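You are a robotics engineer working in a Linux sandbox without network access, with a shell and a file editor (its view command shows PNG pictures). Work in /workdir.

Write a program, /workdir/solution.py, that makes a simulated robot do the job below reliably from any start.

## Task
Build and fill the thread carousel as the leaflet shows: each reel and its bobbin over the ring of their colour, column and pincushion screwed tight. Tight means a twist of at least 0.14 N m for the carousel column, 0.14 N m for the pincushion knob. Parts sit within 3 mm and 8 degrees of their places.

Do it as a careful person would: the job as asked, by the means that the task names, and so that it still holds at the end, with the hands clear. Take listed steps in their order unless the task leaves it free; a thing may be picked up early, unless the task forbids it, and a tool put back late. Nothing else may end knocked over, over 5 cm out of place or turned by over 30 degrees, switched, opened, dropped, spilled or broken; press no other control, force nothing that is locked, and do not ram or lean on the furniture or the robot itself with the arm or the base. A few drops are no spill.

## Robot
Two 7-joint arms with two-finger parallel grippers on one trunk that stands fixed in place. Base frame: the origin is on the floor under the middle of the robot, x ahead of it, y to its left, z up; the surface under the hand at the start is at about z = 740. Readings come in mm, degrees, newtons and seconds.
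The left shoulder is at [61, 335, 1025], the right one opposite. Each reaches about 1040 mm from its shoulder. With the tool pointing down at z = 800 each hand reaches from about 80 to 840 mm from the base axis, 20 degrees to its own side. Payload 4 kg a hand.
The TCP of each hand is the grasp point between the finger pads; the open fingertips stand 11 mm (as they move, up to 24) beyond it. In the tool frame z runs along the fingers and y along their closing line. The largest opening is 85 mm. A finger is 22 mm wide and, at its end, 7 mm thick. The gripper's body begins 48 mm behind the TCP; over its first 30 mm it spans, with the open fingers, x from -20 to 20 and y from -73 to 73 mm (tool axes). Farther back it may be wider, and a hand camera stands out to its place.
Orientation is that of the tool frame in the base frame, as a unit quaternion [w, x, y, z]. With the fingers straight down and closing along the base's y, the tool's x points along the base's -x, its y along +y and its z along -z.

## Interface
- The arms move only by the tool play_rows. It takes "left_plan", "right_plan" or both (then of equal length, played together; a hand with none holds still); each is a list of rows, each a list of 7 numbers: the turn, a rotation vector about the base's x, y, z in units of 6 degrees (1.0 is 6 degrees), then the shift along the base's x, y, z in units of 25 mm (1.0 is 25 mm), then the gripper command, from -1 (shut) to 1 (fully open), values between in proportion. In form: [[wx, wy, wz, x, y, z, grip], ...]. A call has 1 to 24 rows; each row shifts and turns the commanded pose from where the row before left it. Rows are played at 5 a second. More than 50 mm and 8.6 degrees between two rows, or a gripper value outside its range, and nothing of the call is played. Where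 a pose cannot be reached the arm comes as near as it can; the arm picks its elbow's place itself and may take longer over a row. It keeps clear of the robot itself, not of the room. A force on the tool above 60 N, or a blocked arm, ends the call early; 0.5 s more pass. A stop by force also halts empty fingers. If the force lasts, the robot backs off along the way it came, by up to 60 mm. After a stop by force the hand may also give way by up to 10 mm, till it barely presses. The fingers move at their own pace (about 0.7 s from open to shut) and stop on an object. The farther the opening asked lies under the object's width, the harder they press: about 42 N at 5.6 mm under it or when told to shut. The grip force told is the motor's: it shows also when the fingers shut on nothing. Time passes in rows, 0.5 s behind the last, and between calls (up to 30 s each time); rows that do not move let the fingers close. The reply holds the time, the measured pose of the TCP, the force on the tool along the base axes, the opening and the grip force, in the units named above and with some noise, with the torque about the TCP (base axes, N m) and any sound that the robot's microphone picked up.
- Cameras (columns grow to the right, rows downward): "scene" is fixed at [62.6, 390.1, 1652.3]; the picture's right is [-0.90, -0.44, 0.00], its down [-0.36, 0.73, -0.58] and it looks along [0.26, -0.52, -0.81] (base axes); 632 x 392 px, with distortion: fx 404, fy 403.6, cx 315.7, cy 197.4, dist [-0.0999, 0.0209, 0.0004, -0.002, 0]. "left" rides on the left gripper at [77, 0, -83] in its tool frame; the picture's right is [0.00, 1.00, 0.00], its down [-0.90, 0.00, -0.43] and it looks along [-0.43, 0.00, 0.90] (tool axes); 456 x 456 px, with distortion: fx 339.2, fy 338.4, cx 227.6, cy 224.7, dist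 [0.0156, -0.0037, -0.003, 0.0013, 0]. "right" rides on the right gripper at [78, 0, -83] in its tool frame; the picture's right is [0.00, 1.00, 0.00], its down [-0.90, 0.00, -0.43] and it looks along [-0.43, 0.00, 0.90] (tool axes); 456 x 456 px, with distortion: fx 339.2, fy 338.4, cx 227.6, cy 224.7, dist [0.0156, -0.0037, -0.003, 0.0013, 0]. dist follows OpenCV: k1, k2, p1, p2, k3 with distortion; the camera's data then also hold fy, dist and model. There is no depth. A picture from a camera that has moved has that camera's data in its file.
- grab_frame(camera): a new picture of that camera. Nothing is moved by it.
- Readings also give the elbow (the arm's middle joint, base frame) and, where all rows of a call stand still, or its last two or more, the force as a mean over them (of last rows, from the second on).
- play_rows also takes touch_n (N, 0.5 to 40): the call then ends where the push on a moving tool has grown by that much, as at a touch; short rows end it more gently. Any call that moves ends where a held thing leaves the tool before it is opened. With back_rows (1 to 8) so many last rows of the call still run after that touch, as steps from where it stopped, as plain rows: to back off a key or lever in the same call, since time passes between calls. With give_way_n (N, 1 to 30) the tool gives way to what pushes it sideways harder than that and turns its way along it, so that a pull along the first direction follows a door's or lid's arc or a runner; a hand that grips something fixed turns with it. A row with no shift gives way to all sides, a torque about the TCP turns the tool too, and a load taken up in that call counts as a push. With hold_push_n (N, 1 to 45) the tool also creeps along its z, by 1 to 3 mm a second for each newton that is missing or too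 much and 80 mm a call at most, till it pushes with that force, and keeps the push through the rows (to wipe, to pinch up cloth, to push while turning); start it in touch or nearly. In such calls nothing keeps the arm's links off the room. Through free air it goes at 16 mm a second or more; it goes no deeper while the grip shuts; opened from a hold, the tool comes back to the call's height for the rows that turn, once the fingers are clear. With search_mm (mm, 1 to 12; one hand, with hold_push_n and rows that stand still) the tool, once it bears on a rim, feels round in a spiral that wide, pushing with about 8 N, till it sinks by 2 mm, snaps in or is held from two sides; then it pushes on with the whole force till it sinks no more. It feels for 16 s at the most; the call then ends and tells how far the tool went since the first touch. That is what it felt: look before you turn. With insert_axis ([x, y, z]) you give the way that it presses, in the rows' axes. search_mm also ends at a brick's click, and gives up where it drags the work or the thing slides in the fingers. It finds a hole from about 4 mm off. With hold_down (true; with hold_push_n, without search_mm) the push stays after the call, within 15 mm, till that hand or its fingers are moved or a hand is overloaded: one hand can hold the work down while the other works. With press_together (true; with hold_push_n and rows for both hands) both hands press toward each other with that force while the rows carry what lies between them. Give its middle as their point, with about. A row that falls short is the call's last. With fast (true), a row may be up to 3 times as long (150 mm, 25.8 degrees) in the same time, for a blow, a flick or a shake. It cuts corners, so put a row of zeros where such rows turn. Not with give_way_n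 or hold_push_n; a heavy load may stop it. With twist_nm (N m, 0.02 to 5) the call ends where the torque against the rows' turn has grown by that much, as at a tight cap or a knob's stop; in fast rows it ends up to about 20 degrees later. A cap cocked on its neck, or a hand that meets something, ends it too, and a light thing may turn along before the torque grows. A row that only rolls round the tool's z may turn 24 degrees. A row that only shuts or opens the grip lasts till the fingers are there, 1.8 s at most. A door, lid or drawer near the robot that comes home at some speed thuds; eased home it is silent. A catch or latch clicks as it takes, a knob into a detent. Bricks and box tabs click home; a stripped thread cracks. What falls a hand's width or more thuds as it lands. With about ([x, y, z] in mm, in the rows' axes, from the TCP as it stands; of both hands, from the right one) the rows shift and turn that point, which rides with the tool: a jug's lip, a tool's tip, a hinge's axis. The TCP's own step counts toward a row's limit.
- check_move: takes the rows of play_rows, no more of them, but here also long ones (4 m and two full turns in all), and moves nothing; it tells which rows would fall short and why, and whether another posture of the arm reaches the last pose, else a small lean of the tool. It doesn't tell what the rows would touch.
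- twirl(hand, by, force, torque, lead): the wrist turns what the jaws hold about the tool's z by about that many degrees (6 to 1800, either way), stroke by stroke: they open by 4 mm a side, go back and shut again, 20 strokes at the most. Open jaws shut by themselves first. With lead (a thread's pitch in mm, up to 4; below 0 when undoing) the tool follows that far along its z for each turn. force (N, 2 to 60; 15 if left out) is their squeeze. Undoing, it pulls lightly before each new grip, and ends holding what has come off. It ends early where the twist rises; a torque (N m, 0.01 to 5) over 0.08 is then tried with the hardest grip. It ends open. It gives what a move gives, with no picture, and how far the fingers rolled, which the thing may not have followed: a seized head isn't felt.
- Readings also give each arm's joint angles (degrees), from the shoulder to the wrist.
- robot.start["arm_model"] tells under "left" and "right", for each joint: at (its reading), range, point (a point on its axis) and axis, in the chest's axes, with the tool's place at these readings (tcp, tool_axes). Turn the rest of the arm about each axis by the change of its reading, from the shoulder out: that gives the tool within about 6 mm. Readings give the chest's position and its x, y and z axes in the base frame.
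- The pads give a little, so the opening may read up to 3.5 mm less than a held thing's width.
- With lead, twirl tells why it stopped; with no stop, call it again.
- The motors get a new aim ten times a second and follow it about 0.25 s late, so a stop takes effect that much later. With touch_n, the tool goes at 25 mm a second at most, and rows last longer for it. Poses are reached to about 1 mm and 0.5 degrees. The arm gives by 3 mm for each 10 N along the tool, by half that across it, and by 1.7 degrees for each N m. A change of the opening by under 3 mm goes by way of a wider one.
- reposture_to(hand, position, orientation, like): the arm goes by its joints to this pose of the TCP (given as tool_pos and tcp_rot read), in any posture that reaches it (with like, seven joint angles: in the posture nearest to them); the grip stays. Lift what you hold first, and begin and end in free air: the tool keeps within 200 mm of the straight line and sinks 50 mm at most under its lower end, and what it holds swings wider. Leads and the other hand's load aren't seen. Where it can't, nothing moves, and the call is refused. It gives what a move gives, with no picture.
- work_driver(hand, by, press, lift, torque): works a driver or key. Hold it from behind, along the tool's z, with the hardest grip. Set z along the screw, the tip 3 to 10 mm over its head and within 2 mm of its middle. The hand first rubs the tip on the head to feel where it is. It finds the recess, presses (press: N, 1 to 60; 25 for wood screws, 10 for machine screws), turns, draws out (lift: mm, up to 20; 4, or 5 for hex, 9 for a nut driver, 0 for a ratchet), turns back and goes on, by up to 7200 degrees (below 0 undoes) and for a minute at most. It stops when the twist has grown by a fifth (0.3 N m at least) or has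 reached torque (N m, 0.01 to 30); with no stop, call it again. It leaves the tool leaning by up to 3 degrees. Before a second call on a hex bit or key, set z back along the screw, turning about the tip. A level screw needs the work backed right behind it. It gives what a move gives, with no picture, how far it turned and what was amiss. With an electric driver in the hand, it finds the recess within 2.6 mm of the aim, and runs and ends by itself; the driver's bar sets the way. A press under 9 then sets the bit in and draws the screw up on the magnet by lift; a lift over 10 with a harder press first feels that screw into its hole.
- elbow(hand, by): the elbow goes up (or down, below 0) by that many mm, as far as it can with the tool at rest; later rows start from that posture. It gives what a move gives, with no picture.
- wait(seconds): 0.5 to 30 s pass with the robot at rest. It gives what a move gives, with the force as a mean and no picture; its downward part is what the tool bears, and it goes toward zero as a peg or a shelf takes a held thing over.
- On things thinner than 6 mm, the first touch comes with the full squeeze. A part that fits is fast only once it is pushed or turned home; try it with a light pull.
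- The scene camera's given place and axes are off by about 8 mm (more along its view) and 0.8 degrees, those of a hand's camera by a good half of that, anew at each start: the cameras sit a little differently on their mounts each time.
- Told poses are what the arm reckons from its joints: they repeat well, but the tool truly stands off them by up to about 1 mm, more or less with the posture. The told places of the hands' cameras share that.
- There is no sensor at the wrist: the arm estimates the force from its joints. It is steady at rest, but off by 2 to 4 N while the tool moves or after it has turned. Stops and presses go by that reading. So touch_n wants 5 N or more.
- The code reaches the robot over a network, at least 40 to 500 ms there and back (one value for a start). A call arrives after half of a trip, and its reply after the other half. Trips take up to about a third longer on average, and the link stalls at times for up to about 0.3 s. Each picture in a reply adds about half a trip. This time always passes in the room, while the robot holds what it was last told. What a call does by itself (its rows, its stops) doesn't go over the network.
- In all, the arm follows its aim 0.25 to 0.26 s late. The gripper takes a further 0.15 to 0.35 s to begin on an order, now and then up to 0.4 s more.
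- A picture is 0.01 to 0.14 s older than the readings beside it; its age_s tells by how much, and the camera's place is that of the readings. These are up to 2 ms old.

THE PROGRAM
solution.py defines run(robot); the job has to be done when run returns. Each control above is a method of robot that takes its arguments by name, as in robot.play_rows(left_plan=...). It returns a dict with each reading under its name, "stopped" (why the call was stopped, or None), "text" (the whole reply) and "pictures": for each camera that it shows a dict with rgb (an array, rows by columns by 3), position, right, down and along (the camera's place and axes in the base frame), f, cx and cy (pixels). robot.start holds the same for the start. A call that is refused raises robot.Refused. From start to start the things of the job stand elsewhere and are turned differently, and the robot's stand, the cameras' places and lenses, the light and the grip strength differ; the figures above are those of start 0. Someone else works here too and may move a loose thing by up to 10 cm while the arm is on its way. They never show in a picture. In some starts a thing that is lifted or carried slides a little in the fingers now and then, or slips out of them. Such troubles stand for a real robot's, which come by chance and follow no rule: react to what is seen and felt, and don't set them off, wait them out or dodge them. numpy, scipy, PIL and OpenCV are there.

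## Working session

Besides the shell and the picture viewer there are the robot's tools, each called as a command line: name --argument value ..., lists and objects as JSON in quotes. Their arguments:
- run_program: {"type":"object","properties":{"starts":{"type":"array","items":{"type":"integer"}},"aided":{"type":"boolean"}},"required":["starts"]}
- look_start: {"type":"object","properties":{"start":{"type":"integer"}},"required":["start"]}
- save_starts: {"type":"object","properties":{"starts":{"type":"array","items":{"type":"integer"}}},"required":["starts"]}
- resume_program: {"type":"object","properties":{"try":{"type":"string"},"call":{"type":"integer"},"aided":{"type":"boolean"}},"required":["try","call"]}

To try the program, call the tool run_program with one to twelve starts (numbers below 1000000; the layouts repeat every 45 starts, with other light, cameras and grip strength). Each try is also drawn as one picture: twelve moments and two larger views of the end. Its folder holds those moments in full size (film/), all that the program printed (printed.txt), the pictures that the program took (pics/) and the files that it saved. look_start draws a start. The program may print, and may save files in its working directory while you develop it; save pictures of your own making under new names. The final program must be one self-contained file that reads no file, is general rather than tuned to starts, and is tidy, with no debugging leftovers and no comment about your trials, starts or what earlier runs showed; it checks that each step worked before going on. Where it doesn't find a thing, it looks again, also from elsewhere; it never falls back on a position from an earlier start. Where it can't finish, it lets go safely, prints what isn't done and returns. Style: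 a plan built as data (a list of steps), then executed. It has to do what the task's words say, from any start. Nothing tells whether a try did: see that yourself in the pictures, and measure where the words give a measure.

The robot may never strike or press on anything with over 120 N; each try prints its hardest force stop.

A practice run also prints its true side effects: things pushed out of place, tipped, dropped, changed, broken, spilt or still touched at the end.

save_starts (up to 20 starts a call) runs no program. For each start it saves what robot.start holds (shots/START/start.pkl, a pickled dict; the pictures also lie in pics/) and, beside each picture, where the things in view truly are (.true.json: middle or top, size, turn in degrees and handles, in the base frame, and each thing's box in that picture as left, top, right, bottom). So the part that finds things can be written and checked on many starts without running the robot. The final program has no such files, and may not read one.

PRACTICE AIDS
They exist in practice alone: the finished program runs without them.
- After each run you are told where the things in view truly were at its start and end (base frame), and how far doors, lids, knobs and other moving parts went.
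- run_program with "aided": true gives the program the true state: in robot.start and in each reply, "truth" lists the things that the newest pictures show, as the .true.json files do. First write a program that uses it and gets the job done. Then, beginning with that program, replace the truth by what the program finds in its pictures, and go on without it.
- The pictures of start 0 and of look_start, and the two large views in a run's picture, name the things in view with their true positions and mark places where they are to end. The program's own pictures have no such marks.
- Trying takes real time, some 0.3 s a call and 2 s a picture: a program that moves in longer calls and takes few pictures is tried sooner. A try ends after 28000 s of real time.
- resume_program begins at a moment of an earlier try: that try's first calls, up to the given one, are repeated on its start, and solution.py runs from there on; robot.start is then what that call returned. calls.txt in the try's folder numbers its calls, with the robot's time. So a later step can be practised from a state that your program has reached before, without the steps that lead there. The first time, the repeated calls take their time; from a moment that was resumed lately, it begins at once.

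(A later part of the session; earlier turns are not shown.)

```bash
cd /workdir; cat src/f_job.py
```

```text
# ---------------------------------------------------------------- the job

TWIST = 0.28  # N m, for the column and the knob
PITCH = 1.25
GIVE = 2.0  # how far the arm yields as it presses a part on
ATTEMPTS, SWEEPS = 14, 4  # how often a part is tried, and how often the whole table is searched for it
AIMS = np.vstack([np.zeros((3, 3)), 1.3 * toward(np.arange(6) * 60), 2.6 * toward(np.arange(8) * 45)])  # round a hole
RIDERS = {"foot": (), "large tier": ("peg", "reel", "bobbin"), "small tier": ("thimble",)}  # what spins with each


class Step(namedtuple("Step", "kind label base seat entry twist", defaults=[0])):
    """Fit a part to its `base`: its underside ends at `seat`, in the base's frame, and meets it `entry` higher."""

    @property
    def name(self):
        return f"{self.label} {self.kind}".strip()

    @property
    def home(self):
        """How far over its seat the part may stop and yet be rightly in."""
        return 8.5 if self.twist else 0.7 if self.kind == "peg" else 2.5

    @property
    def review(self):
        """The kinds of part that are looked over once this step is done."""
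        return {"yellow peg": ("peg",), "yellow bobbin": ("reel", "bobbin"),
                "third thimble": ("reel", "bobbin", "thimble")}.get(self.name, ())

    @property
    def colour(self):
        return self.label if SHAPES[self.kind].paint == "own" else None


def make_plan():
    """The leaflet's steps, in their order. The foot stays where it stands."""
    return [Step("washer", "", "foot", 20 * UP, 48),
            Step("large tier", "", "foot", 24.6 * UP, 43.4),
            Step("column", "", "foot", 56 * UP, 12, TWIST),
            *(Step("peg", colour, "large tier", RING_RADIUS * toward(90 * k) + 3.4 * UP, 10.6)
              for k, colour in enumerate(COLOURS)),
            *(Step("reel", colour, f"{colour} peg", 10.6 * UP, 73.4) for colour in COLOURS),
            *(Step("bobbin", colour, f"{colour} peg", 64.6 * UP, 19.4) for colour in COLOURS),
            Step("small tier", "", "column", 73.7 * UP, 44.3),
            Step("knob", "", "small tier", 33 * UP, 11.5, TWIST),
            *(Step("thimble", label, "small tier", (STUD_RADIUS + 0.7) * toward(120 * k) + 8 * UP, 15)
              for k, label in enumerate(("first", "second", "third")))]


def ready_pose(grasp):
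    """The pose over a grasp in which the fingertips are well clear of the thing."""
    return grasp.pose + (grasp.thing.skin[:, 2].max() + 22 - grasp.pose[2] - 24 * axes_of(grasp.pose)[2, 2]) * RISE


def sight_gap(transfer, step):
    """How far over its base the held thing must hover for the camera to see past it; 0 if it never can."""
    pose, goal = transfer.place.pose, transfer.place.thing
    eye, radius = eye_of(pose) - goal.t, goal.shape.radius
    gap = 10 + (radius + (9 if "peg" in step.base else 3)) * eye[2] / max(norm(eye[:2]) - radius, 1)
    return gap if gap < 95 and norm(pose[3:5]) < 35 else 0


class Job:
    def __init__(self, robot):
        self.robot, self.bench = robot, Bench()
        self.arms = [Arm(robot, "right"), Arm(robot, "left")]
        self.troubles = (Mishap, robot.Refused)
        self.rows = [(235, -8), (385, -8), (525, -8), (555, -26)]  # a hand's x and lean as it surveys the table
        self.mounted = {}
        self.carousel_in_doubt = False
        self.trail, self.sweeps = None, 0  # where the part in work was last for sure; searches of the table for it
        self.slants = itertools.cycle((0, 35, -35))  # so that a search does not repeat the views of the last

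    # ------------------------------------------------------------ getting about

    @property
    def space(self):
        return Space(self.bench, self.bench.things)

    def travel(self, arm, pose):
        """Bring a hand to a pose through free air, with the other hand out of its way."""
        for other in self.arms:
            if other is not arm:
                self.park(other)
        arm.follow(route(self.space, arm, pose, arm.can_follow))

    def park(self, arm):
        if norm(arm.pose - arm.home) > 20:
            arm.play(route(self.space, arm, arm.home, lambda way: True))
            arm.go_home()

    def look_at(self, arm, point, compass, distance, other_eyes=()):
        self.travel(arm, viewpoint(self.space, arm, point, compass, distance, other_eyes))
        arm.open_wide()
        return arm.look()

    def look_round(self, point, sides, distance):
        """Views of a point from the nearer hand; `sides` count from the way in which that arm reaches out."""
        arm, views = min(self.arms, key=lambda a: abs(norm((point - SHOULDERS[a.hand])[:2]) - 400)), []
        for side in sides:
            compass = bearing(point - SHOULDERS[arm.hand]) + side
            views.append(self.look_at(arm, point, compass, distance, [view.eye for view in views]))
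        return views

    # ------------------------------------------------------------ finding things

    def sweep(self, arm, rows, shift=0):
        """Views from above of the arm's half of the table."""
        views, columns = [], np.sign(arm.home[1]) * np.array([390, 130])
        arm.open_wide()
        for k, (x, lean) in enumerate(rows):
            for y in columns[::(-1) ** k]:
                arm.play(line(arm.pose, np.array([min(x + shift, self.rows[-1][0]), y + shift, 977, 0, lean, 0]), 42))
                views.append(arm.look())
        return views

    def look_all_over(self, shift):
        views = []
        for arm in self.arms:
            self.park(arm)
        for arm in self.arms:
            views += self.sweep(arm, self.rows, shift)
            arm.play(line(arm.pose, arm.home, 42))
        return views

    def survey(self):
        """Calibrate the cameras and find all that stands on the table."""
        views = []
        for arm in self.arms:
            arm.go_home()
        for arm in self.arms:
            seen = self.sweep(arm, self.rows[:3])
            arm.camera = calibrate(seen)
            views += [arm.develop(view) for view in seen]
            for patch in teal_patches(views)[:1]:
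                far = max(patch[:, 0].max() - 25, patch[:, 0].min() + 225)
                self.rows[3] = (np.clip(far, 555, 715), self.rows[3][1])
            views += self.sweep(arm, self.rows[3:])
            arm.play(line(arm.pose, arm.home, 42))
        self.bench = read_bench(views)
        if sum((thing.kind, thing.colour) in LOOSE for thing in self.bench.things) < len(LOOSE):
            self.bench = read_bench(views + self.look_all_over(55))
        self.mounted["foot"] = self.part("foot")
        if self.mounted["foot"] not in self.bench.things:
            self.trail = self.mounted["foot"].middle
            self.search(self.mounted["foot"])

    def part(self, kind, colour=None):
        """A loose part of this kind, the nearest to the table's middle. It may yet have to be found."""
        unseen = Thing(kind, colour, np.eye(3), (450, 0, TABLE))
        loose = [t for t in self.bench.of_kind(kind, colour) if t not in self.mounted.values()]
        return min(loose, key=lambda t: norm(t.t - unseen.t), default=unseen)

    def search(self, thing, step=None):
        """Look for a thing round where it was last known or thought to be, and then all over the table."""
        bench, slant = self.bench, next(self.slants)
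        places = [self.trail] if norm((self.trail - thing.middle)[:2]) < 60 else [self.trail, thing.middle]
        views = [view for place in places
                 for view in self.look_round(np.r_[place[:2], TABLE + 15], (slant - 70, slant + 70), 270)]
        credit, found = self.best_match(thing, step, views)
        if credit < DOUBTFUL and self.sweeps < SWEEPS:
            self.sweeps += 1
            views += self.look_all_over(slant)
            credit, found = max((credit, found), self.best_match(thing, step, views), key=lambda match: match[0])
        if found.score < SEEN:
            bench.widen()
            raise Mishap(f"the {thing} is not to be found")
        thing.take_pose(found)
        bench.things.append(thing)

    def best_match(self, thing, step, views):
        """The most credible match for a lost thing, and its credit: in a hole, on its base, or lying about."""
        bench, found = self.bench, [thing.at(thing.R, thing.t, 0)]
        if thing.kind == "peg":
            for peg in self.riders(self.disc):
                self.follow_peg(peg, views)
            if bench.over_rack(self.trail):
                follow_rack(bench, views)
                found += [peg for peg in find_pegs(bench.rack, views, bench.things) if bench.vacant(peg.middle)]
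        if step:
            found.append(self.threaded(thing, step, best_views(views, self.seat(step).middle, [], 3), step.entry))
        loose = find_loose(bench, thing, views, Plan(views, TABLE + 16, bench.things))
        fallen = matches_at(bench, thing, np.r_[self.trail[:2], TABLE + 40] + level_moves(40, 40), views, 22, 2)
        rated = []
        for match in itertools.chain(found, loose, fallen):
            rated.append((bench.credit(match, views), match))
            if rated[-1][0] > SURE + 0.1:
                return rated[-1]
        leaning = second_look(bench, thing, [match.at(match.R, match.t, credit) for credit, match in rated], views)
        leaning.score = score(leaning, best_views(views, leaning.middle, bench.things, 3) or views, bench.things)
        return max(*rated, (bench.credit(leaning, views) - 0.06, leaning), key=lambda match: match[0])

    def threaded(self, thing, step, views, highest):
        """The best match for a thing that is on its base: at its seat, or stuck above it up to some height."""
        seat, others = self.seat(step), self.bench.besides(thing)
        if not views:
            return seat
        if thing.kind == "peg":
            return lean_in(seat, seat.t, views, others)

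        def match(span, heights):
            trial = best_move(seat, views, others, grid(*[np.arange(-span, span + 1)] * 2, heights), plain=True)
            return refine(best_spin(trial, views, others), views, others, (1, 1, 0.3, 1, 1, 5))

        seated = match(4, [0])
        stuck = match(2, np.arange(4, highest + 2)) if highest > step.home else seated
        return stuck if stuck.score > seated.score + 0.1 else seated

    def update(self, thing, step, views, span):
        """Correct a thing's pose from close views, the last of which must still show it."""
        bench, others = self.bench, self.bench.besides(thing)
        if bench.in_rack(thing):
            found = stand_near(thing, np.r_[thing.t[:2], bench.rack.t[2]], views, others)
        else:
            slack = ON_LEVEL if abs(wrap(thing.tilt, 90)) < 0.3 else (3, 3, 0.5, 1, 1, 10)
            matches = [bench.settle(track(thing, views, others, span, slack), thing),
                       locate(bench, thing, thing.middle, views, span, keep=5)]
            if norm((thing.t - self.seat(step).t)[:2]) < 20:
                matches.append(self.threaded(thing, step, views, step.entry))
            found = second_look(bench, thing, matches, views)
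        if found.score < SEEN or score(found, views[-1:], others) < SEEN - 0.1:
            bench.doubt(thing, surely=True)
            raise Mishap(f"the {thing} is not where it was")
        thing.take_pose(found)

    @property
    def disc(self):
        """The part by which the carousel's place and turn are best told."""
        return self.mounted.get("large tier", self.mounted["foot"])

    def riders(self, tier):
        return [thing for thing in self.mounted.values() if thing.kind in RIDERS[tier.kind]]

    def follow_tier(self, tier, views, start, angles, least):
        """Give the foot or a tier its new place and turn, and all that goes with it; tell whether it was seen."""
        riders = self.riders(tier)
        found = track_spin(tier, riders, views, self.bench.besides(tier, *riders), start, angles)
        if found.score < least:
            return False
        for thing in self.mounted.values():
            if thing in riders:
                thing.take_pose(carried_along(thing, tier, found))
            elif tier is self.disc and thing is not tier:
                thing.take_pose(thing.at(thing.R, thing.t + (found.t - tier.t) * [1, 1, 0]))
        tier.take_pose(carried_along(tier, tier, found))
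        return True

    def follow_peg(self, peg, views):
        found = lean_in(peg, peg.t, best_views(views, peg.middle, [], 3) or views, self.bench.besides(peg))
        if found.score > SEEN:
            peg.take_pose(found)

    def follow_carousel(self, views, step):
        """Bring the carousel, and above all the base of this step, up to date; tell whether it is where it was."""
        base, disc = self.mounted[step.base], self.disc
        start = best_move(disc, views, self.bench.besides(disc), level_moves(8, 0.7))
        seen = self.follow_tier(disc, views, start, np.arange(-21, 21.1, 1.75), SEEN - 0.05)
        own, *turned = (score(disc.swung(angle * UP), views, self.bench.besides(disc)) for angle in (0, 90, 180, 270))
        seen = seen and own > max(turned) - 0.04
        others = self.bench.besides(base)
        if base.kind == "small tier":
            start = best_move(base, views, others, level_moves(3, 0.5))
            return self.follow_tier(base, views, start, np.arange(-60, 60, 4), SEEN - 0.05) or seen
        if base.kind == "peg":
            self.follow_peg(base, views)
        elif base.kind == "column":
            found = track(base, views, others, 3, (1, 1, 0.1, 0.3, 0.3, 8))
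            if found.score > SEEN - 0.1:
                base.take_pose(found)
        return seen

    def insist_on_base(self, views, step):
        if not self.follow_carousel(views, step):
            self.carousel_in_doubt = True
            raise Mishap("the carousel is not where it was")

    def find_carousel(self):
        """Find the carousel anew, after it may have been shifted or spun."""
        disc, upper = self.disc, self.mounted.get("small tier")
        views = self.look_round(disc.t, np.add((-60, 60), next(self.slants)), 320)
        others = self.bench.besides(*self.mounted.values())
        start = best_of(best_move(disc.at(disc.R, disc.t + shift), views, others, level_moves(20, 2), plain=True)
                        for shift in level_moves(120, 40))
        if not self.follow_tier(disc, views, start, np.arange(-180, 180, 3), SEEN - 0.1):
            raise Mishap("the carousel is not to be found")
        if upper:
            self.follow_tier(upper, views, upper, np.arange(-60, 60, 4), SEEN - 0.1)
        self.carousel_in_doubt = False

    # ------------------------------------------------------------ planning a step

    def seat(self, step):
        """The step's part as it should sit; the small tier with a stud toward the yellow ring."""
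        base = self.mounted[step.base]
        spin = bearing(self.mounted["yellow peg"].t - base.t) if step.kind == "small tier" else 0
        return Thing(step.kind, step.colour, turn(spin * UP), base.t + base.R @ step.seat)

    def over_seat(self, thing, step):
        """How far over its seat a thing stands; infinite unless it is upright and in line with the seat."""
        offset = thing.t - self.seat(step).t
        return offset[2] if norm(offset[:2]) < 5 and thing.tilt < 7 and offset[2] > -4 else np.inf

    def choose(self, thing, step, arm=None):
        """How to bring a thing straight to its seat, or else to a free spot from where that can be done."""
        arms = {a: 0 if arm in (a, None) else 4 for a in self.arms}
        max_lean = 0 if step.twist else 90 if step.kind == "peg" else 30

        def onward(source, arms):
            return best_transfer(self.bench, arms, source, [self.seat(step)], step.entry + 10, max_lean,
                                 step.kind == "small tier", thing)

        direct = None if step.twist and thing.tilt > 7 else onward(thing, arms)
        if direct and direct.cost < 25:
            return direct, True
        spots = free_spots(self.bench, thing)
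        upright = [thing.at(np.eye(3), spot) for spot in spots if step.kind != "peg"]
        goals = [goal for goal in upright if onward(goal, dict.fromkeys(self.arms, 0))]
        staged = goals and best_transfer(self.bench, arms, thing, goals, 30, 74)
        if direct and not (staged and staged.cost < direct.cost):
            return direct, True
        if not staged:
            tipped = [resting(thing, tilted(direction, share * thing.shape.safe_tilt), goal.t, goal.t[2])
                      for goal in goals[:3] for direction in (0, 90, 180, 270) for share in (0.5, 1)]
            staged = best_transfer(self.bench, arms, thing, tipped, 30, 90)
        if not staged and thing.shape.can_lie:
            lying = [pose for spot in spots[:4] for pose in rest_poses(thing, spot, [spot[2]], [90])
                     if abs(pose.axis[1]) > 0.95]
            staged = best_transfer(self.bench, arms, thing, lying, 30, 180)
        if not staged:
            self.bench.widen()
            self.bench.things.remove(thing)
            raise Mishap(f"there is no way to take the {thing}")
        return staged, False

    def size_up(self, thing, step):
        """Look closely at a thing, till a hand stands ready over it with a way to take it that still holds."""
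        transfer, direct = self.choose(thing, step)
        arm, views = None, []
        for _ in range(5):
            ready = ready_pose(transfer.pick)
            if transfer.arm is not arm:
                arm, compass = transfer.arm, transfer.pick.pose[5]
                if direct and not sight_gap(transfer, step):
                    mouth = self.seat(step).t + step.entry * UP
                    self.insist_on_base([self.look_at(arm, mouth, transfer.place.pose[5] + side, 160)
                                         for side in (60, 0)], step)
                compass += 70 if compass < bearing(thing.t - SHOULDERS[arm.hand]) else -70
                views = [self.look_at(arm, thing.middle, compass, 150 + thing.size, [eye_of(ready)])]
            else:
                if not self.space.clear(ready[None], cloud_of(arm), 6):
                    arm.set_fingers(thing.shape.grip[0] + self.bench.play)
                self.travel(arm, ready)
                views.append(arm.look())
            self.update(thing, step, views[-3:], 18 if len(views) == 1 else 5)
            transfer, direct = self.choose(thing, step, arm)
            if len(views) > 1 and transfer.arm is arm and norm(ready_pose(transfer.pick) - arm.pose) < 25:
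                break
        return transfer, direct

    # ------------------------------------------------------------ handling things

    def grip(self, thing, transfer):
        arm, grasp = transfer.arm, transfer.pick
        width, ready = thing.shape.grip[0], ready_pose(grasp)
        arm.set_fingers(width + self.bench.play)
        if norm(ready - arm.pose) > 25:
            self.travel(arm, ready)
        arm.source = grasp
        arm.follow(line(arm.pose, ready - 14 * RISE, 8))
        if arm.feel_toward(grasp.pose, 7) and arm.t[2] - grasp.pose[2] > 2:
            raise Mishap(f"the fingers met something on the way to the {thing}")
        arm.set_fingers(width - (6 if thing.kind == "thimble" else 14))
        if not arm.holds(thing):
            self.bench.doubt(thing, surely=False)
            raise Mishap(f"the fingers missed the {thing}")
        load = grasp.thing.seen_from(arm.R, arm.t)
        arm.load = load.about_middle(aligning(load.axis, load.axis * [1, 0, 1]) @ load.R, load.middle * [1, 0, 1])
        self.bench.things.remove(thing)

    def take_aim(self, transfer, step):
        """Hover over the seat; look at the held thing and, from two sides, at what it goes onto."""
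        arm, seat, gap = transfer.arm, self.seat(step).t, sight_gap(transfer, step)
        hover = transfer.place.pose + np.r_[seat - transfer.place.thing.t + (step.entry + (gap or 15)) * UP, 0, 0, 0]
        turns = turn(np.array([[55], [-55], [35], [-35]]) * UP)
        aside = pose_of(turns @ axes_of(hover), seat + turns @ (hover[:3] - seat), arm.hand)
        costs = strain(aside, arm.hand) + shunned(arm, aside) + (aside[:, 5] - hover[5]) ** 2 / 1e4 + [0, 0, 1, 1]
        costs += [0 if self.space.clear(pose[None], cloud_of(arm), 4) else np.inf for pose in aside]
        views = []
        for pose in [aside[costs.argmin()], hover] if gap and costs.min() < 4 else [hover]:
            self.travel(arm, within_reach(pose[None], arm.hand)[0])
            views.append(arm.look())
        if step.kind != "peg":
            arm.check_load(views)
        for view in views:
            view.load = arm.load.placed_by(view.tool_R, view.tool_t)
        if gap:
            self.insist_on_base(views, step)

    def insert(self, arm, step, aim):
        """Lower the held thing gently onto its base, setting a leaning peg upright; tell whether it went on."""
        base, seat = self.mounted[step.base], self.seat(step).t + aim
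        mouth = base.t + base.R @ (step.seat + step.entry * UP) + aim
        if arm.carried.tilt > 20:
            raise Mishap(f"the {step.name} sits askew in the fingers")
        arm.follow(line(arm.pose, arm.pose_for(UP, mouth + 12 * UP), 10))
        marks = [mouth + 3 * UP, mouth - 7 * UP, seat + max(step.entry - 15, 0) * UP, seat - 3 * UP]
        arm.play(through([arm.pose, *(arm.pose_for(UP, mark) for mark in marks)], 5), touch_n=6)
        for _ in range(3):
            offset = arm.carried.t - seat
            if offset[2] > step.home:
                centred = arm.pose - np.r_[offset[:2], 0, 0, 0, 0] * (offset[2] < step.entry - 5)
                arm.press(np.linspace(arm.pose, centred, 10), 8)
            if arm.carried.t[2] - seat[2] > offset[2] - 2:
                break
        return arm.carried.t[2] - seat[2] < np.clip(step.entry / 2 - 1.5, step.home, 15)

    def catch_thread(self, arm):
        """Give the held thing its first turn, pressing; tell whether it then stands a light pull."""
        arm.press(np.tile(arm.pose, (4, 1)), 5)
        arm.press(line(arm.pose, arm.pose - 80 * ROLL, 5, 10), 5)
        height = arm.t[2]
        arm.play(line(arm.pose, arm.pose + 7 * RISE, 1.5), touch_n=14)
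        if arm.t[2] > height + 1.5:
            return False
        arm.press(np.tile(arm.pose, (4, 1)), 2)
        return True

    def gauge(self, arm, step):
        """Press a peg, whose end does not show against wood, beside its hole: has it slid down between the pads?"""
        seat = self.seat(step).t
        self.insert(arm, step, 7 * toward(bearing(seat - self.disc.t)))
        slid = max(arm.carried.t[2] - seat[2] - step.entry + GIVE, 0)
        arm.load = arm.load.at(arm.load.R, arm.load.t - slid * arm.load.axis)
        arm.play(line(arm.pose, arm.pose + 15 * RISE, 5))

    def fit(self, transfer, step):
        arm = transfer.arm
        for k, aim in enumerate(AIMS):
            if k == 2 and step.kind == "peg":
                self.gauge(arm, step)
            self.take_aim(transfer, step)
            if self.insert(arm, step, aim) and (not step.twist or self.catch_thread(arm)):
                return
            arm.play(line(arm.pose, arm.pose + 15 * RISE, 5))
        raise Mishap(f"the {step.name} does not go on")

    def screw(self, arm, step):
        """Screw the held thing down; tell whether it stood up to the twist, also when tried once more."""
        for _ in range(7):
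            reply = arm.read(self.robot.twirl(hand=arm.hand, by=1800, force=25, torque=step.twist, lead=PITCH))
            if "torque asked for" in (reply["stopped"] or "") and abs(reply["fingers rolled"]) < 30:
                return True
            if arm.gap < arm.load.shape.grip[0] - 8:
                raise Mishap(f"the {step.name} came off")
        return False

    def set_down(self, transfer):
        arm, goal = transfer.arm, transfer.place.thing
        self.travel(arm, transfer.place.pose + 30 * RISE)
        arm.check_load([arm.look()])
        arm.follow(line(arm.pose, arm.pose_for(goal.axis, goal.t + 10 * UP), 8))
        arm.feel_toward(arm.pose_for(goal.axis, goal.t - 4 * UP), 5)

    def let_go(self, arm, thing):
        thing.take_pose(arm.carried)
        self.trail = thing.middle
        self.bench.things.append(thing)
        for peg in self.bench.of_kind("peg"):
            if thing.kind == "reel" and norm(thing.t - peg.point(10)) < 6:
                peg.R = np.eye(3)
        arm.load = arm.source = None
        arm.set_fingers(thing.shape.grip[0] + self.bench.play)
        arm.play(within_reach(line(arm.pose, ready_pose(Grasp(0, arm.pose, thing)), 10), arm.hand))

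    def is_seated(self, arm, thing, step):
        """Look whether a thing sits where it should."""
        views = [arm.look()]
        self.follow_carousel(views, step)
        found = self.threaded(thing, step, views, step.entry if step.twist else thing.t[2] - self.seat(step).t[2])
        thing.take_pose(found)
        self.carousel_in_doubt = found.score < SEEN
        return found.score > SEEN and self.over_seat(found, step) < 2.5

    def recover(self, thing):
        """Put back what a hand still holds, and take the hands away."""
        for arm in self.arms:
            if arm.source:
                arm.set_fingers(arm.opening)
                if arm.load and arm.holds(thing):
                    self.put_back(arm, thing)
                else:
                    if arm.load:
                        thing.take_pose(arm.carried)
                        self.trail = thing.middle
                    arm.load = arm.source = None
                    arm.set_fingers(max(arm.gap, thing.shape.grip[0]) + self.bench.play)
                    arm.play(within_reach(line(arm.pose, arm.pose + 40 * RISE, 10), arm.hand))
            self.park(arm)

    def put_back(self, arm, thing):
        try:
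            self.travel(arm, ready_pose(arm.source))
            goal = arm.source.pose - 3 * RISE
        except self.troubles:
            goal = arm.pose + (TABLE - arm.t[2]) * RISE
        if not arm.holds(thing):
            raise Mishap(f"the {thing} slipped out of the fingers")
        arm.feel_toward(goal, 6)
        if norm(arm.t - arm.source.pose[:3]) < 4:
            arm.load = arm.source.thing.seen_from(arm.R, arm.t)
        self.let_go(arm, thing)

    # ------------------------------------------------------------ the steps

    def attempt(self, thing, step):
        """Bring a thing one move nearer to its seat; tell whether it sits there now.

        A thing that is seen to sit there already is felt with the fingers, to make sure.
        """
        if self.carousel_in_doubt:
            self.find_carousel()
        if thing not in self.bench.things:
            self.search(thing, step)
        transfer, direct = self.size_up(thing, step)
        arm, height = transfer.arm, self.over_seat(thing, step)
        self.grip(thing, transfer)
        if height < 2.5 and not step.twist:
            self.let_go(arm, thing)
            return True
        if not (step.twist and direct and height < 8):
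            if arm.feel_toward(arm.pose + 20 * RISE, 14):
                raise Mishap(f"the {thing} does not come up")
            if not direct:
                self.set_down(transfer)
                self.let_go(arm, thing)
                return False
            self.fit(transfer, step)
        tight = not step.twist or self.screw(arm, step)
        self.let_go(arm, thing)
        return self.is_seated(arm, thing, step) and tight

    def carry_out(self, step, thing):
        self.trail, self.sweeps, self.bench.leeway, self.bench.decoys = thing.middle, 0, 0, []
        troubled = False
        for _ in range(ATTEMPTS):
            try:
                if troubled:
                    self.recover(thing)
                troubled = False
                if self.attempt(thing, step):
                    self.mounted[step.name] = thing
                    return
            except self.troubles as trouble:
                print(f"{step.name}: {trouble}")
                troubled = True
                if self.sweeps == SWEEPS and thing not in self.bench.things and not any(a.source for a in self.arms):
                    break
        self.recover(thing)
        raise Mishap(f"the {step.name} could not be fitted")

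    def review(self, steps):
        """Look the carousel over from three sides, and do again the steps whose parts are in doubt."""
        views = self.look_round(self.disc.t + 70 * UP, (-100, 0, 100), 260)
        if not self.follow_carousel(views, steps[-1]):
            self.find_carousel()
        doubtful = [step for step in steps if step.kind in steps[-1].review
                    and self.threaded(self.mounted[step.name], step, views, 0).score < DOUBTFUL - 0.1]
        for step in doubtful:
            self.carry_out(step, self.mounted.pop(step.name))


def run(robot):
    job, plan = Job(robot), make_plan()
    try:
        job.survey()
        for count, step in enumerate(plan, 1):
            job.carry_out(step, job.part(step.kind, step.colour))
            if step.review:
                job.review(plan[:count])
    except job.troubles as trouble:
        print(f"Stopped: {trouble}.")
    for arm in job.arms:
        with contextlib.suppress(*job.troubles):
            job.park(arm)
    missing = [step.name for step in plan if step.name not in job.mounted]
    print("Not done: " + ", ".join(missing) if missing else "The carousel is built and filled.")
```

```bash
cd /workdir; cat src/c_bench.py src/d_arm.py
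```

```text
# ---------------------------------------------------------------- the table and what stands on it

CELL = 3.0
CELLS = grid(np.arange(170, 950, CELL), np.arange(-640, 640, CELL), [0]).reshape(260, -1, 3)
DECKS = {"mat": MAT, "rack": 16, "foot": 20, "large tier": 14, "small tier": 8}  # flat tops that things may lie on
SEEN, DOUBTFUL, SURE = 0.5, 0.75, 0.85  # the scores at which a match counts, is trusted, and ends the search


def cell_of(points):
    index = np.clip((points[..., :2] - CELLS[0, 0, :2]) / CELL + 0.5, 0, np.subtract(CELLS.shape[:2], 1)).astype(int)
    return index[..., 0], index[..., 1]


class Bench:
    """What is known of the table: the mats, the things on it, the leaflet, and where others' things lie.

    The bounds round the leaflet and others' things are drawn wide; `leeway` takes them back, and lets the
    fingers work closer, for a part that is hemmed in. `decoys` are matches for the part that proved false.
    """

    def __init__(self):
        self.mats, self.things = [], []
        self.leaflet, self.leeway, self.decoys = None, 0, []
        self.foreign = np.zeros(CELLS.shape[:2])
        self.mounds = np.zeros(CELLS.shape[:2])

    def of_kind(self, kind, colour=None):
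        return [t for t in self.things if t.kind == kind and colour in (None, t.colour)]

    def besides(self, *things):
        return [t for t in self.things if t not in things]

    @property
    def rack(self):
        return self.of_kind("rack")[0]

    def over_rack(self, point):
        return self.rack.distance(np.r_[point[:2], self.rack.middle[2]]) < 5

    def in_rack(self, thing):
        return thing.kind == "peg" and thing.tilt < 20 and self.over_rack(thing.t)

    def floors(self, spot, reach, without=None):
        """The heights that the ground may have within reach of a spot."""
        ring = np.r_[spot[:2], 0] + reach * toward(np.arange(0, 360, 30))
        heights = np.full(len(ring), TABLE)
        for deck in self.mats + self.besides(without):
            if deck.kind in DECKS and deck.tilt < 3:
                top = deck.t[2] + DECKS[deck.kind]
                heights = np.where(deck.distance(ring + (top - 4) * UP) < 0, np.maximum(heights, top), heights)
        return list(np.unique(heights.round(1)))

    def widen(self):
        self.leeway = min(self.leeway + 8, 32)

    @property
    def play(self):
        """By how much the fingers open beyond a thing's width."""
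        return max(8 - self.leeway / 4, 3)

    def refuted(self, match):
        return any(decoy.distance(match.skin).min() < 2 for decoy in self.decoys)

    def doubt(self, thing, surely):
        """Note that a thing did not prove to be in its place; give that up if it was a poor match or failed before."""
        if surely or thing.score < DOUBTFUL or self.refuted(thing):
            self.things.remove(thing)
        self.decoys.append(thing.at(thing.R, thing.t))

    def credit(self, match, views):
        """A match's score, marked down if only one view bears it out, or if it has proved false before."""
        backers = sum(score(match, [view], self.things) > SEEN - 0.1 for view in views)
        return match.score - 0.2 * (backers < 2) - 0.25 * self.refuted(match)

    def vacant(self, point):
        return (self.foreign[cell_of(point)] <= self.leeway and self.before_leaflet(point) > 8
                and all(t.distance(point) > 2 for t in self.things))

    def settle(self, match, thing):
        """Let a match for a thing rest on what is under it; mark it down if it floats, or sinks into something."""
        skin = match.skin
        gap = min(skin[:, 2].min() - TABLE, *(t.distance(skin).min() for t in self.mats + self.besides(thing)))
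        return match.at(match.R, match.t - np.clip(gap, 0, 3) * UP, match.score - 0.25 * ramp(abs(gap), 2.5, 8))

    def mark_foreign(self, area, margin, height):
        """Keep out of an area, and above a mound that rises from `margin` outside its rim."""
        inset = CELL * (cv2.distanceTransform(area, cv2.DIST_L2, 3) - cv2.distanceTransform(1 - area, cv2.DIST_L2, 3))
        self.foreign = np.maximum(self.foreign, inset)
        self.mounds = np.maximum(self.mounds, TABLE + np.minimum(1.5 * (inset + margin), height))

    def over_mounds(self, points):
        return (points[..., 2] - self.mounds[cell_of(points)]) / 1.8 + self.leeway

    def before_leaflet(self, points):
        """The distance of points from the leaning leaflet; below 0 behind it."""
        foot, facing = self.leaflet
        q = points - foot
        beside = np.maximum(abs(q @ np.cross(UP, facing)) - 300, 0)
        front = q @ facing * np.cos(np.radians(25)) + q[..., 2] * np.sin(np.radians(25))
        return np.max([front, np.where(beside > 0, beside, front), q[..., 2] - 300], 0) + self.leeway


class Plan:
    """The views' colours laid out as seen from above, at one height."""

    def __init__(self, views, height, others=()):
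        self.points = (CELLS + height * UP).reshape(-1, 3)
        self.layers = [(view, np.int32(np.flatnonzero(view.shows(self.points, others)))) for view in views]

    def hide(self, thing):
        self.layers = [(view, cells[view.sees_past(self.points[cells], [thing])]) for view, cells in self.layers]

    @property
    def cover(self):
        cells = np.concatenate([cells for _, cells in self.layers])
        return np.bincount(cells, minlength=len(self.points)).reshape(CELLS.shape[:2])

    def of(self, paint):
        total = np.zeros(len(self.points))
        for view, cells in self.layers:
            total[cells] += view.likeness(paint, view.project(self.points[cells]))
        return (total.reshape(CELLS.shape[:2]) / np.maximum(self.cover, 1)).astype(np.float32)

    def spots(self, paint, radius, count):
        """The middles of the clearest patches of this colour and size, on bare ground."""
        def blur(image, size):
            return cv2.GaussianBlur(image, (0, 0), size / CELL)
        colour, seen = self.of(paint), (self.cover > 0).astype(np.float32)
        bare = blur(self.of("bare"), radius + 12) / (blur(seen, radius + 12) + 0.01)
        strength = (blur(colour, 0.55 * radius) - blur(colour, 1.4 * radius)) * ramp(bare, 0.15, 0.45)
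        peak = (strength == cv2.dilate(strength, np.ones((7, 7)))) & (strength > 0.01)
        return CELLS[peak][np.argsort(-strength[peak])][:count]


def teal_patches(views):
    """The outlines, on the table, of the patches that may be mats; the largest first."""
    teal = cv2.morphologyEx((Plan(views, TABLE + MAT).of("teal") > 0.45).astype(np.uint8), cv2.MORPH_OPEN,
                            np.ones((4, 4)))
    contours = sorted(cv2.findContours(teal, cv2.RETR_EXTERNAL, cv2.CHAIN_APPROX_NONE)[0], key=cv2.contourArea)
    return [CELLS[c[:, 0, 1], c[:, 0, 0]] for c in contours[::-1] if cv2.contourArea(c) * CELL ** 2 > 3000]


def find_block(kind, spot, height, views, others, span):
    trials = (best_move(Thing(kind, None, turn(yaw * UP), np.r_[spot[:2], height]), views, others,
                        level_moves(span, 3)) for yaw in np.arange(-14, 15, 2))
    return refine(best_of(trials), views, others, (5, 5, 0.3, 0.02, 0.02, 5), reaches=(5, 3, 2))


def find_leaflet(views, rack):
    """The leaflet's lower edge, behind the rack: a straight line with brighter paper beyond it."""
    best = (-np.inf, None, None)
    for yaw in np.arange(-12, 12.1, 1):
        facing = -toward(yaw)
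        lines = grid(np.arange(60, 230, 2), np.arange(-190, 150, 10), [0]) @ turn(yaw * UP).T
        points = lines + np.r_[rack.t[:2], TABLE]
        steps, counts = np.zeros(len(points)), np.zeros(len(points))
        for view in views:
            shown = view.shows(points)
            paper, ground = (sample(view.rgb, view.project(points[shown] + d * facing)).min(1) + 5.0 for d in (-2, 4))
            steps[shown] += np.clip(np.log(paper / ground), -0.5, 0.5)
            counts[shown] += 1
        scores = (steps / np.maximum(counts, 1)).reshape(85, -1).mean(1)
        if scores.max() > best[0]:
            best = (scores.max(), np.r_[rack.t[:2], TABLE] - facing * (60 + 2 * scores.argmax()), facing)
    return best[1:]


def find_cloth(plan):
    """The area that the yellow cloth covers."""
    yellow = cv2.morphologyEx((plan.of("yellow") > 0.3).astype(np.uint8), cv2.MORPH_CLOSE, np.ones((3, 3)))
    core = cv2.morphologyEx(yellow, cv2.MORPH_OPEN, cv2.getStructuringElement(cv2.MORPH_ELLIPSE, (9, 9)))
    count, labels, stats, _ = cv2.connectedComponentsWithStats(core)
    if count < 2:
        return core
    heap = (labels == 1 + stats[1:, cv2.CC_STAT_AREA].argmax()).astype(np.uint8)
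    for _ in range(5):
        heap |= cv2.dilate(heap, np.ones((3, 3))) & yellow
    return heap | cv2.dilate(heap, np.ones((41, 21))) & (plan.cover == 0)


def find_next_table(plan, rack):
    """The area from where, beyond the rack, the ground turns to wood."""
    share = plan.of("wood").sum(0) / ((plan.cover > 0).sum(0) + 20)
    edge = CELLS[0, (share > 0.4) & (CELLS[0, :, 1] < rack.t[1]), 1].max(initial=-np.inf)
    return (CELLS[..., 1] <= edge).astype(np.uint8)


def rough_poses(bench, thing, spot, views, span, keep):
    """The few resting poses near a spot that suit the views best."""
    others, pixel = bench.besides(thing), 1 / max(view.scale(spot) for view in views)
    floors = bench.floors(spot, max(thing.size, span) + 8, thing)
    moves = level_moves(span, max(1.5 * pixel, span / 10))
    trials = ranked(best_move(pose, views, others, moves, plain=True)
                    for pose in rest_poses(thing, spot, floors, thing.shape.tilts))
    chosen = trials[:keep] + [t for t in trials[keep:] if t.tilt < 1][:1]
    if thing.shape.long:
        lying = [t for t in chosen if t.tilt > 85]
        lying += [t.swung(180 * UP) for t in lying if not thing.shape.reversible]
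        chosen = [t for t in chosen if t.tilt < 85]
        chosen += [best_move(t, views, others, np.arange(-60, 60)[:, None] * t.axis) for t in lying]

    def trimmed(trial):
        swings = np.arange(-2, 3) * compass_step(thing.shape, trial.tilt) / 5 if 1 < trial.tilt < 179 else [0]
        return best_of(best_move(trial.swung(swing * UP), views, others, level_moves(4 * pixel, pixel), plain=True)
                       for swing in swings)

    return [trimmed(trial) for trial in chosen]


def locate(bench, thing, spot, views, span, keep=3):
    """The resting pose near a spot that suits the views best."""
    others, results = bench.besides(thing), []
    for trial in rough_poses(bench, thing, spot, views, span, keep):
        trial = best_spin(trial, views, others)
        if abs(wrap(trial.tilt, 90)) < 1:
            results.append(refine(trial, views, others, ON_LEVEL))
            results[-1].score += 0.02
        if 1 < trial.tilt < 179:
            results.append(refine(trial, views, others, (5, 5, 1.5, 8, 8, 10)))
    return best_of(bench.settle(match, thing) for match in results)


def second_look(bench, thing, matches, views):
    """The best of the matches; or, if that is doubtful, a better one near by in which the thing leans on something."""
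    others, matches = bench.besides(thing), ranked(matches)
    best, long = matches[0], thing.shape.long
    for k in range(3):
        if not matches or matches[0].score < 0.2 or best.score > DOUBTFUL and not (long and k == 0 and best.tilt > 20):
            break
        match = matches[0]
        matches = [other for other in matches if norm(other.middle - match.middle) > thing.size]
        near = best_views(views, match.middle, others, 3)
        if len(near) > 1:
            poses = tumble(match, near, others) if not long else (
                lift_off(t, near, others) for t in rough_poses(bench, thing, match.middle, near, 14, 4) if t.tilt > 85)
            leaning = best_of([best, *(bench.settle(pose, thing) for pose in poses)])
            best = leaning if leaning.score > best.score + (0.02 if long else 0.06) else best
    return best


def find_loose(bench, thing, views, plan):
    """Matches for a loose thing, on the table and the mats, where no other thing is known to be."""
    paint = thing.colour or {"white": "speck"}.get(thing.shape.paint, thing.shape.paint)
    spots = plan.spots(paint, max(thing.shape.radius, 8), 60) + (TABLE + 10) * UP
    return matches_at(bench, thing, itertools.islice(filter(bench.vacant, spots), 8), views, 10 + thing.size / 4, 3)


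def matches_at(bench, thing, spots, views, span, keep):
    for spot in spots:
        near = best_views(views, spot, bench.things, 3)
        if near:
            match = locate(bench, thing, spot, near, span, keep)
            if bench.vacant(match.middle):
                yield match


def find_pegs(rack, views, others):
    """The best match for a peg in each of the rack's holes."""
    pegs = [Thing("peg", None, np.eye(3), rack.t + rack.R[:, 1] * y) for y in (90, 30, -30, -90)]
    for peg in pegs:
        near = best_views(views, peg.point(70), others, 3)
        if near:
            peg.take_pose(stand_near(peg, peg.t, near, others))
    return pegs


def follow_rack(bench, views):
    """Find the rack anew if it has been shifted, with the pegs that stand in it."""
    rack = bench.rack
    usual = track(rack, views, bench.besides(rack), 4, ON_LEVEL).score
    if usual < DOUBTFUL:
        found = best_of(find_block("rack", rack.t + shift, rack.t[2], views, (), 25) for shift in level_moves(100, 50))
        if found.score > max(usual + 0.1, SEEN):
            for peg in filter(bench.in_rack, bench.things):
                peg.take_pose(carried_along(peg, rack, found))
            rack.take_pose(found)


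LOOSE = [("foot", None), ("large tier", None), ("small tier", None), ("column", None),
         *(("reel", c) for c in COLOURS), ("knob", None), *(("bobbin", c) for c in COLOURS), ("washer", None),
         *[("thimble", None)] * 3]


def read_bench(views):
    """All that these views of the whole table show."""
    bench, patches = Bench(), teal_patches(views)[:2]
    if not patches:
        raise Mishap("the mats are not to be found")
    for patch in patches:
        spot = (patch.min(0) + patch.max(0)) / 2
        bench.mats.append(find_block("mat", spot, TABLE, views, (), 30))
    brown = Plan(views, TABLE + MAT + 16).of("brown")
    bar = cv2.blur(brown, (73, 9)) - cv2.blur(brown, (73, 27))
    bar *= np.min([mat.distance(CELLS + (TABLE + 4) * UP) for mat in bench.mats], 0) < 0
    rack = find_block("rack", CELLS.reshape(-1, 3)[bar.argmax()], TABLE + MAT, views, (), 15)
    bench.leaflet = find_leaflet(views, rack)
    bench.things = [rack]
    bench.things += find_pegs(rack, views, [rack])
    plan = Plan(views, TABLE + 16, bench.things)
    bench.mark_foreign(find_next_table(plan, rack), -40, 130)
    for kind, colour in LOOSE:
        found = Thing(kind, colour, np.eye(3), np.zeros(3))
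        for match in find_loose(bench, found, views, plan):
            found = best_of([found, match])
            if found.score > SURE:
                break
        if found.score > SEEN:
            bench.things.append(found)
            plan.hide(found)
        if kind == "knob":
            bench.mark_foreign(find_cloth(plan), 10, 100)
    return bench


# ---------------------------------------------------------------- the arms
# A pose is six numbers: the TCP's place, the tool's lean from straight down (a turn about the base's
# x and y), and the compass direction in which its camera stands out.

SHOULDERS = {"left": np.array([61.0, 335, 1025]), "right": np.array([61.0, -335, 1025])}
UPPER_ARM, FOREARM, HAND = 420.8, 314.4, 309.0
SHORTEST, LONGEST = 250.0, 724.0  # from the shoulder to the wrist
DOWN = np.diag([1.0, -1, -1])
RISE = np.array([0, 0, 1.0, 0, 0, 0])
ROLL = np.array([0, 0, 0, 0, 0, 1.0])
WIDE = 85.0


def axes_of(poses):
    return turn(poses[..., 3:] * [1, 1, 0]) @ turn(poses[..., 3:] * UP) @ DOWN


def eye_of(pose):
    return pose[:3] + axes_of(pose) @ CAMERA_PLACE


def pose_of(R, t, hand):
    back = -R[..., 2]
    lean = unit(np.cross(UP, back)) * angle_between(back, UP)[..., None]
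    heading = bearing(t + HAND * back - SHOULDERS[hand])
    compass = heading + wrap(bearing((turn(-lean) @ R)[..., 0]) - heading)
    return np.concatenate([t, lean[..., :2], compass[..., None]], -1)


def strain(poses, hand):
    """A cost that grows as the joints come near their ends, with the elbow up; infinite beyond them."""
    _, y, z = np.moveaxis(axes_of(poses), -1, 0)
    wrist = poses[..., :3] - HAND * z - SHOULDERS[hand]
    span, out, hinge = norm(wrist), unit(wrist), unit(np.cross(UP, wrist))
    along = np.minimum((UPPER_ARM ** 2 - FOREARM ** 2 + span ** 2) / (2 * span), UPPER_ARM)[..., None]
    forearm = wrist - along * out - np.sqrt(UPPER_ARM ** 2 - along ** 2) * np.cross(out, hinge)
    knuckle, bend = unit(np.cross(forearm, z)), angle_between(forearm, z)
    swing = poses[..., 5] - bearing(wrist)
    roll = np.degrees(np.arctan2((np.cross(knuckle, y) * z).sum(-1), -(knuckle * y).sum(-1)))
    roll = np.maximum(abs(swing + wrap(roll - swing)), abs(swing))
    beside = np.maximum(abs(wrist[..., 1] + SHOULDERS[hand][1]) - abs(SHOULDERS[hand][1]), 0)
    from_trunk = np.hypot(norm(wrist[..., ::2]), beside)
    near = np.array([ramp(span, 685, LONGEST), ramp(span, 290, SHORTEST), ramp(bend, 98, 113), ramp(bend, 24, 10),
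                     ramp(angle_between(hinge, knuckle), 70, 120), ramp(roll, 115, 160), ramp(from_trunk, 260, 170)])
    return np.where(near.max(0) < 1, 3 * (near ** 2).sum(0) + (roll / 160) ** 2, np.inf)


def within_reach(poses, hand):
    """The poses, shifted toward or away from the shoulder as far as the arm's length asks."""
    wrist = poses[:, :3] - HAND * axes_of(poses)[..., 2] - SHOULDERS[hand]
    wanted = np.sqrt(np.maximum(np.clip(norm(wrist), SHORTEST, LONGEST) ** 2 - wrist[:, 2] ** 2, 1))
    return poses + np.pad(unit(wrist[:, :2]) * wanted[:, None] - wrist[:, :2], ((0, 0), (0, 4)))


def line(start, goal, step, swing=7.5):
    """Poses on a straight way, the start left out."""
    change = goal - start
    count = int(max(norm(change[:3]) / step, (norm(change[3:5]) + abs(change[5])) / swing)) + 1
    return np.linspace(start, goal, count + 1)[1:]


def through(marks, step):
    """Poses on a way from mark to mark, the first left out."""
    return np.vstack([line(a, b, step) for a, b in zip(marks, marks[1:]) if norm(a - b) > 0.01] or marks[-1:])


class Arm:
    """One arm with its gripper and camera.

    `load` is the thing that it holds, in tool axes, and `source` the grasp by which it takes it.
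    """

    def __init__(self, robot, hand):
        self.robot, self.hand = robot, hand
        self.home = np.array([330, 1.5 * SHOULDERS[hand][1], 1040, 0, 0, 0])
        self.opening, self.load, self.source, self.camera = WIDE, None, None, None
        self.refused = []
        self.read(robot.start)

    def read(self, reply):
        self.R = Rotation.from_quat(np.roll(reply[f"{self.hand}_tcp_rot"], -1)).as_matrix()
        self.t = np.array(reply[f"{self.hand}_tool_pos"], float)
        self.pose = pose_of(self.R, self.t, self.hand)
        self.gap, self.squeeze = reply[f"{self.hand}_finger_gap"], reply[f"{self.hand}_grasp_force"]
        return reply

    @property
    def carried(self):
        return self.load.placed_by(self.R, self.t)

    def holds(self, thing):
        return abs(self.gap - thing.shape.grip[0] + 1) < 4 and self.squeeze > 4

    def pose_for(self, axis, underside):
        """The pose that brings the held thing's underside to a point, with its axis as given."""
        R = aligning(self.carried.axis, axis) @ self.R
        return pose_of(R, underside - R @ self.load.t, self.hand)

    def rows(self, way):
        poses = np.vstack([self.pose, way])
        R = axes_of(poses)
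        grip = np.full(len(way), np.clip(2 * self.opening / WIDE - 1, -1, 1))
        return np.c_[turn_of(R[1:] @ R[:-1].transpose(0, 2, 1)) / 6, np.diff(poses[:, :3], axis=0) / 25, grip].tolist()

    def can_follow(self, way):
        some = np.unique(np.linspace(len(way) - 1, 0, 16).astype(int))
        return "fall short" not in self.robot.check_move(**{f"{self.hand}_plan": self.rows(way[some])})["text"]

    def play(self, way, **options):
        """Follow the poses; tell why the arm stopped, if it did."""
        for first in range(0, len(way), 24):
            reply = self.read(self.robot.play_rows(**{f"{self.hand}_plan": self.rows(way[first:first + 24])},
                                                   **options))
            if self.load and not self.holds(self.load):
                raise Mishap(f"the {self.load} slipped out of the fingers")
            if reply["stopped"]:
                return reply["stopped"]
        return None

    def follow(self, way):
        stopped = self.play(way)
        if stopped or norm(self.t - way[-1, :3]) > 6 or norm(self.pose[3:] - way[-1, 3:]) > 4:
            self.refused.append(way[-1])
            raise Mishap(f"the {self.hand} hand did not get where it should")

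    def feel_toward(self, goal, force):
        """Go gently toward a pose; tell whether something was touched on the way."""
        return bool(self.play(line(self.pose, goal, 5), touch_n=force))

    def press(self, way, force, **options):
        self.play(way, hold_push_n=force, insert_axis=[0, 0, -1], **options)

    def set_fingers(self, opening):
        self.opening = float(np.clip(opening, 0, WIDE))
        self.read(self.robot.play_rows(**{f"{self.hand}_plan": self.rows(self.pose[None])}))

    def open_wide(self):
        if self.opening < WIDE:
            self.set_fingers(WIDE)

    def go_home(self):
        """Take the plain posture, elbow up, clear of the work."""
        self.read(self.robot.reposture_to(hand=self.hand, position=self.home[:3].tolist(), orientation=[0, 1, 0, 0],
                                          like=[0, 25, -20, 85, 10, 72, -20]))

    def look(self):
        view = View(self.robot.grab_frame(camera=self.hand)["pictures"][self.hand], self.t, self.gap)
        return self.develop(view) if self.camera else view

    def develop(self, view):
        error, white = self.camera
        view.mount(error)
        view.read_colours(white)
        return view

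    def check_load(self, views):
        """See whether the held thing has slid or swung between the pads, and if so, how it sits now."""
        views, pads = [view.from_tool() for view in views], 12 * UP
        firm = refine(self.load, views, (), (0.8, 0.5, 0.4, 0.4, 0.8, 3), reaches=(2, 1.5))
        moves = grid(np.arange(-9, 10), [0], np.arange(-8, 15))
        swung = (self.load.seen_from(np.eye(3), pads).placed_by(turn([0, a, 0]), pads) for a in range(-24, 25, 3))
        slid = refine(best_of(best_move(trial, views, (), moves) for trial in swung), views, (),
                      (3, 0.5, 3, 0.4, 5, 3))
        across = norm(np.cross(slid.middle - self.load.middle, unit(self.load.middle - views[0].eye)))
        moved = across > 1.8 or angle_between(slid.axis, self.load.axis) > 5
        if moved and slid.score > max(firm.score + 0.05, SEEN):
            self.load = slid
```

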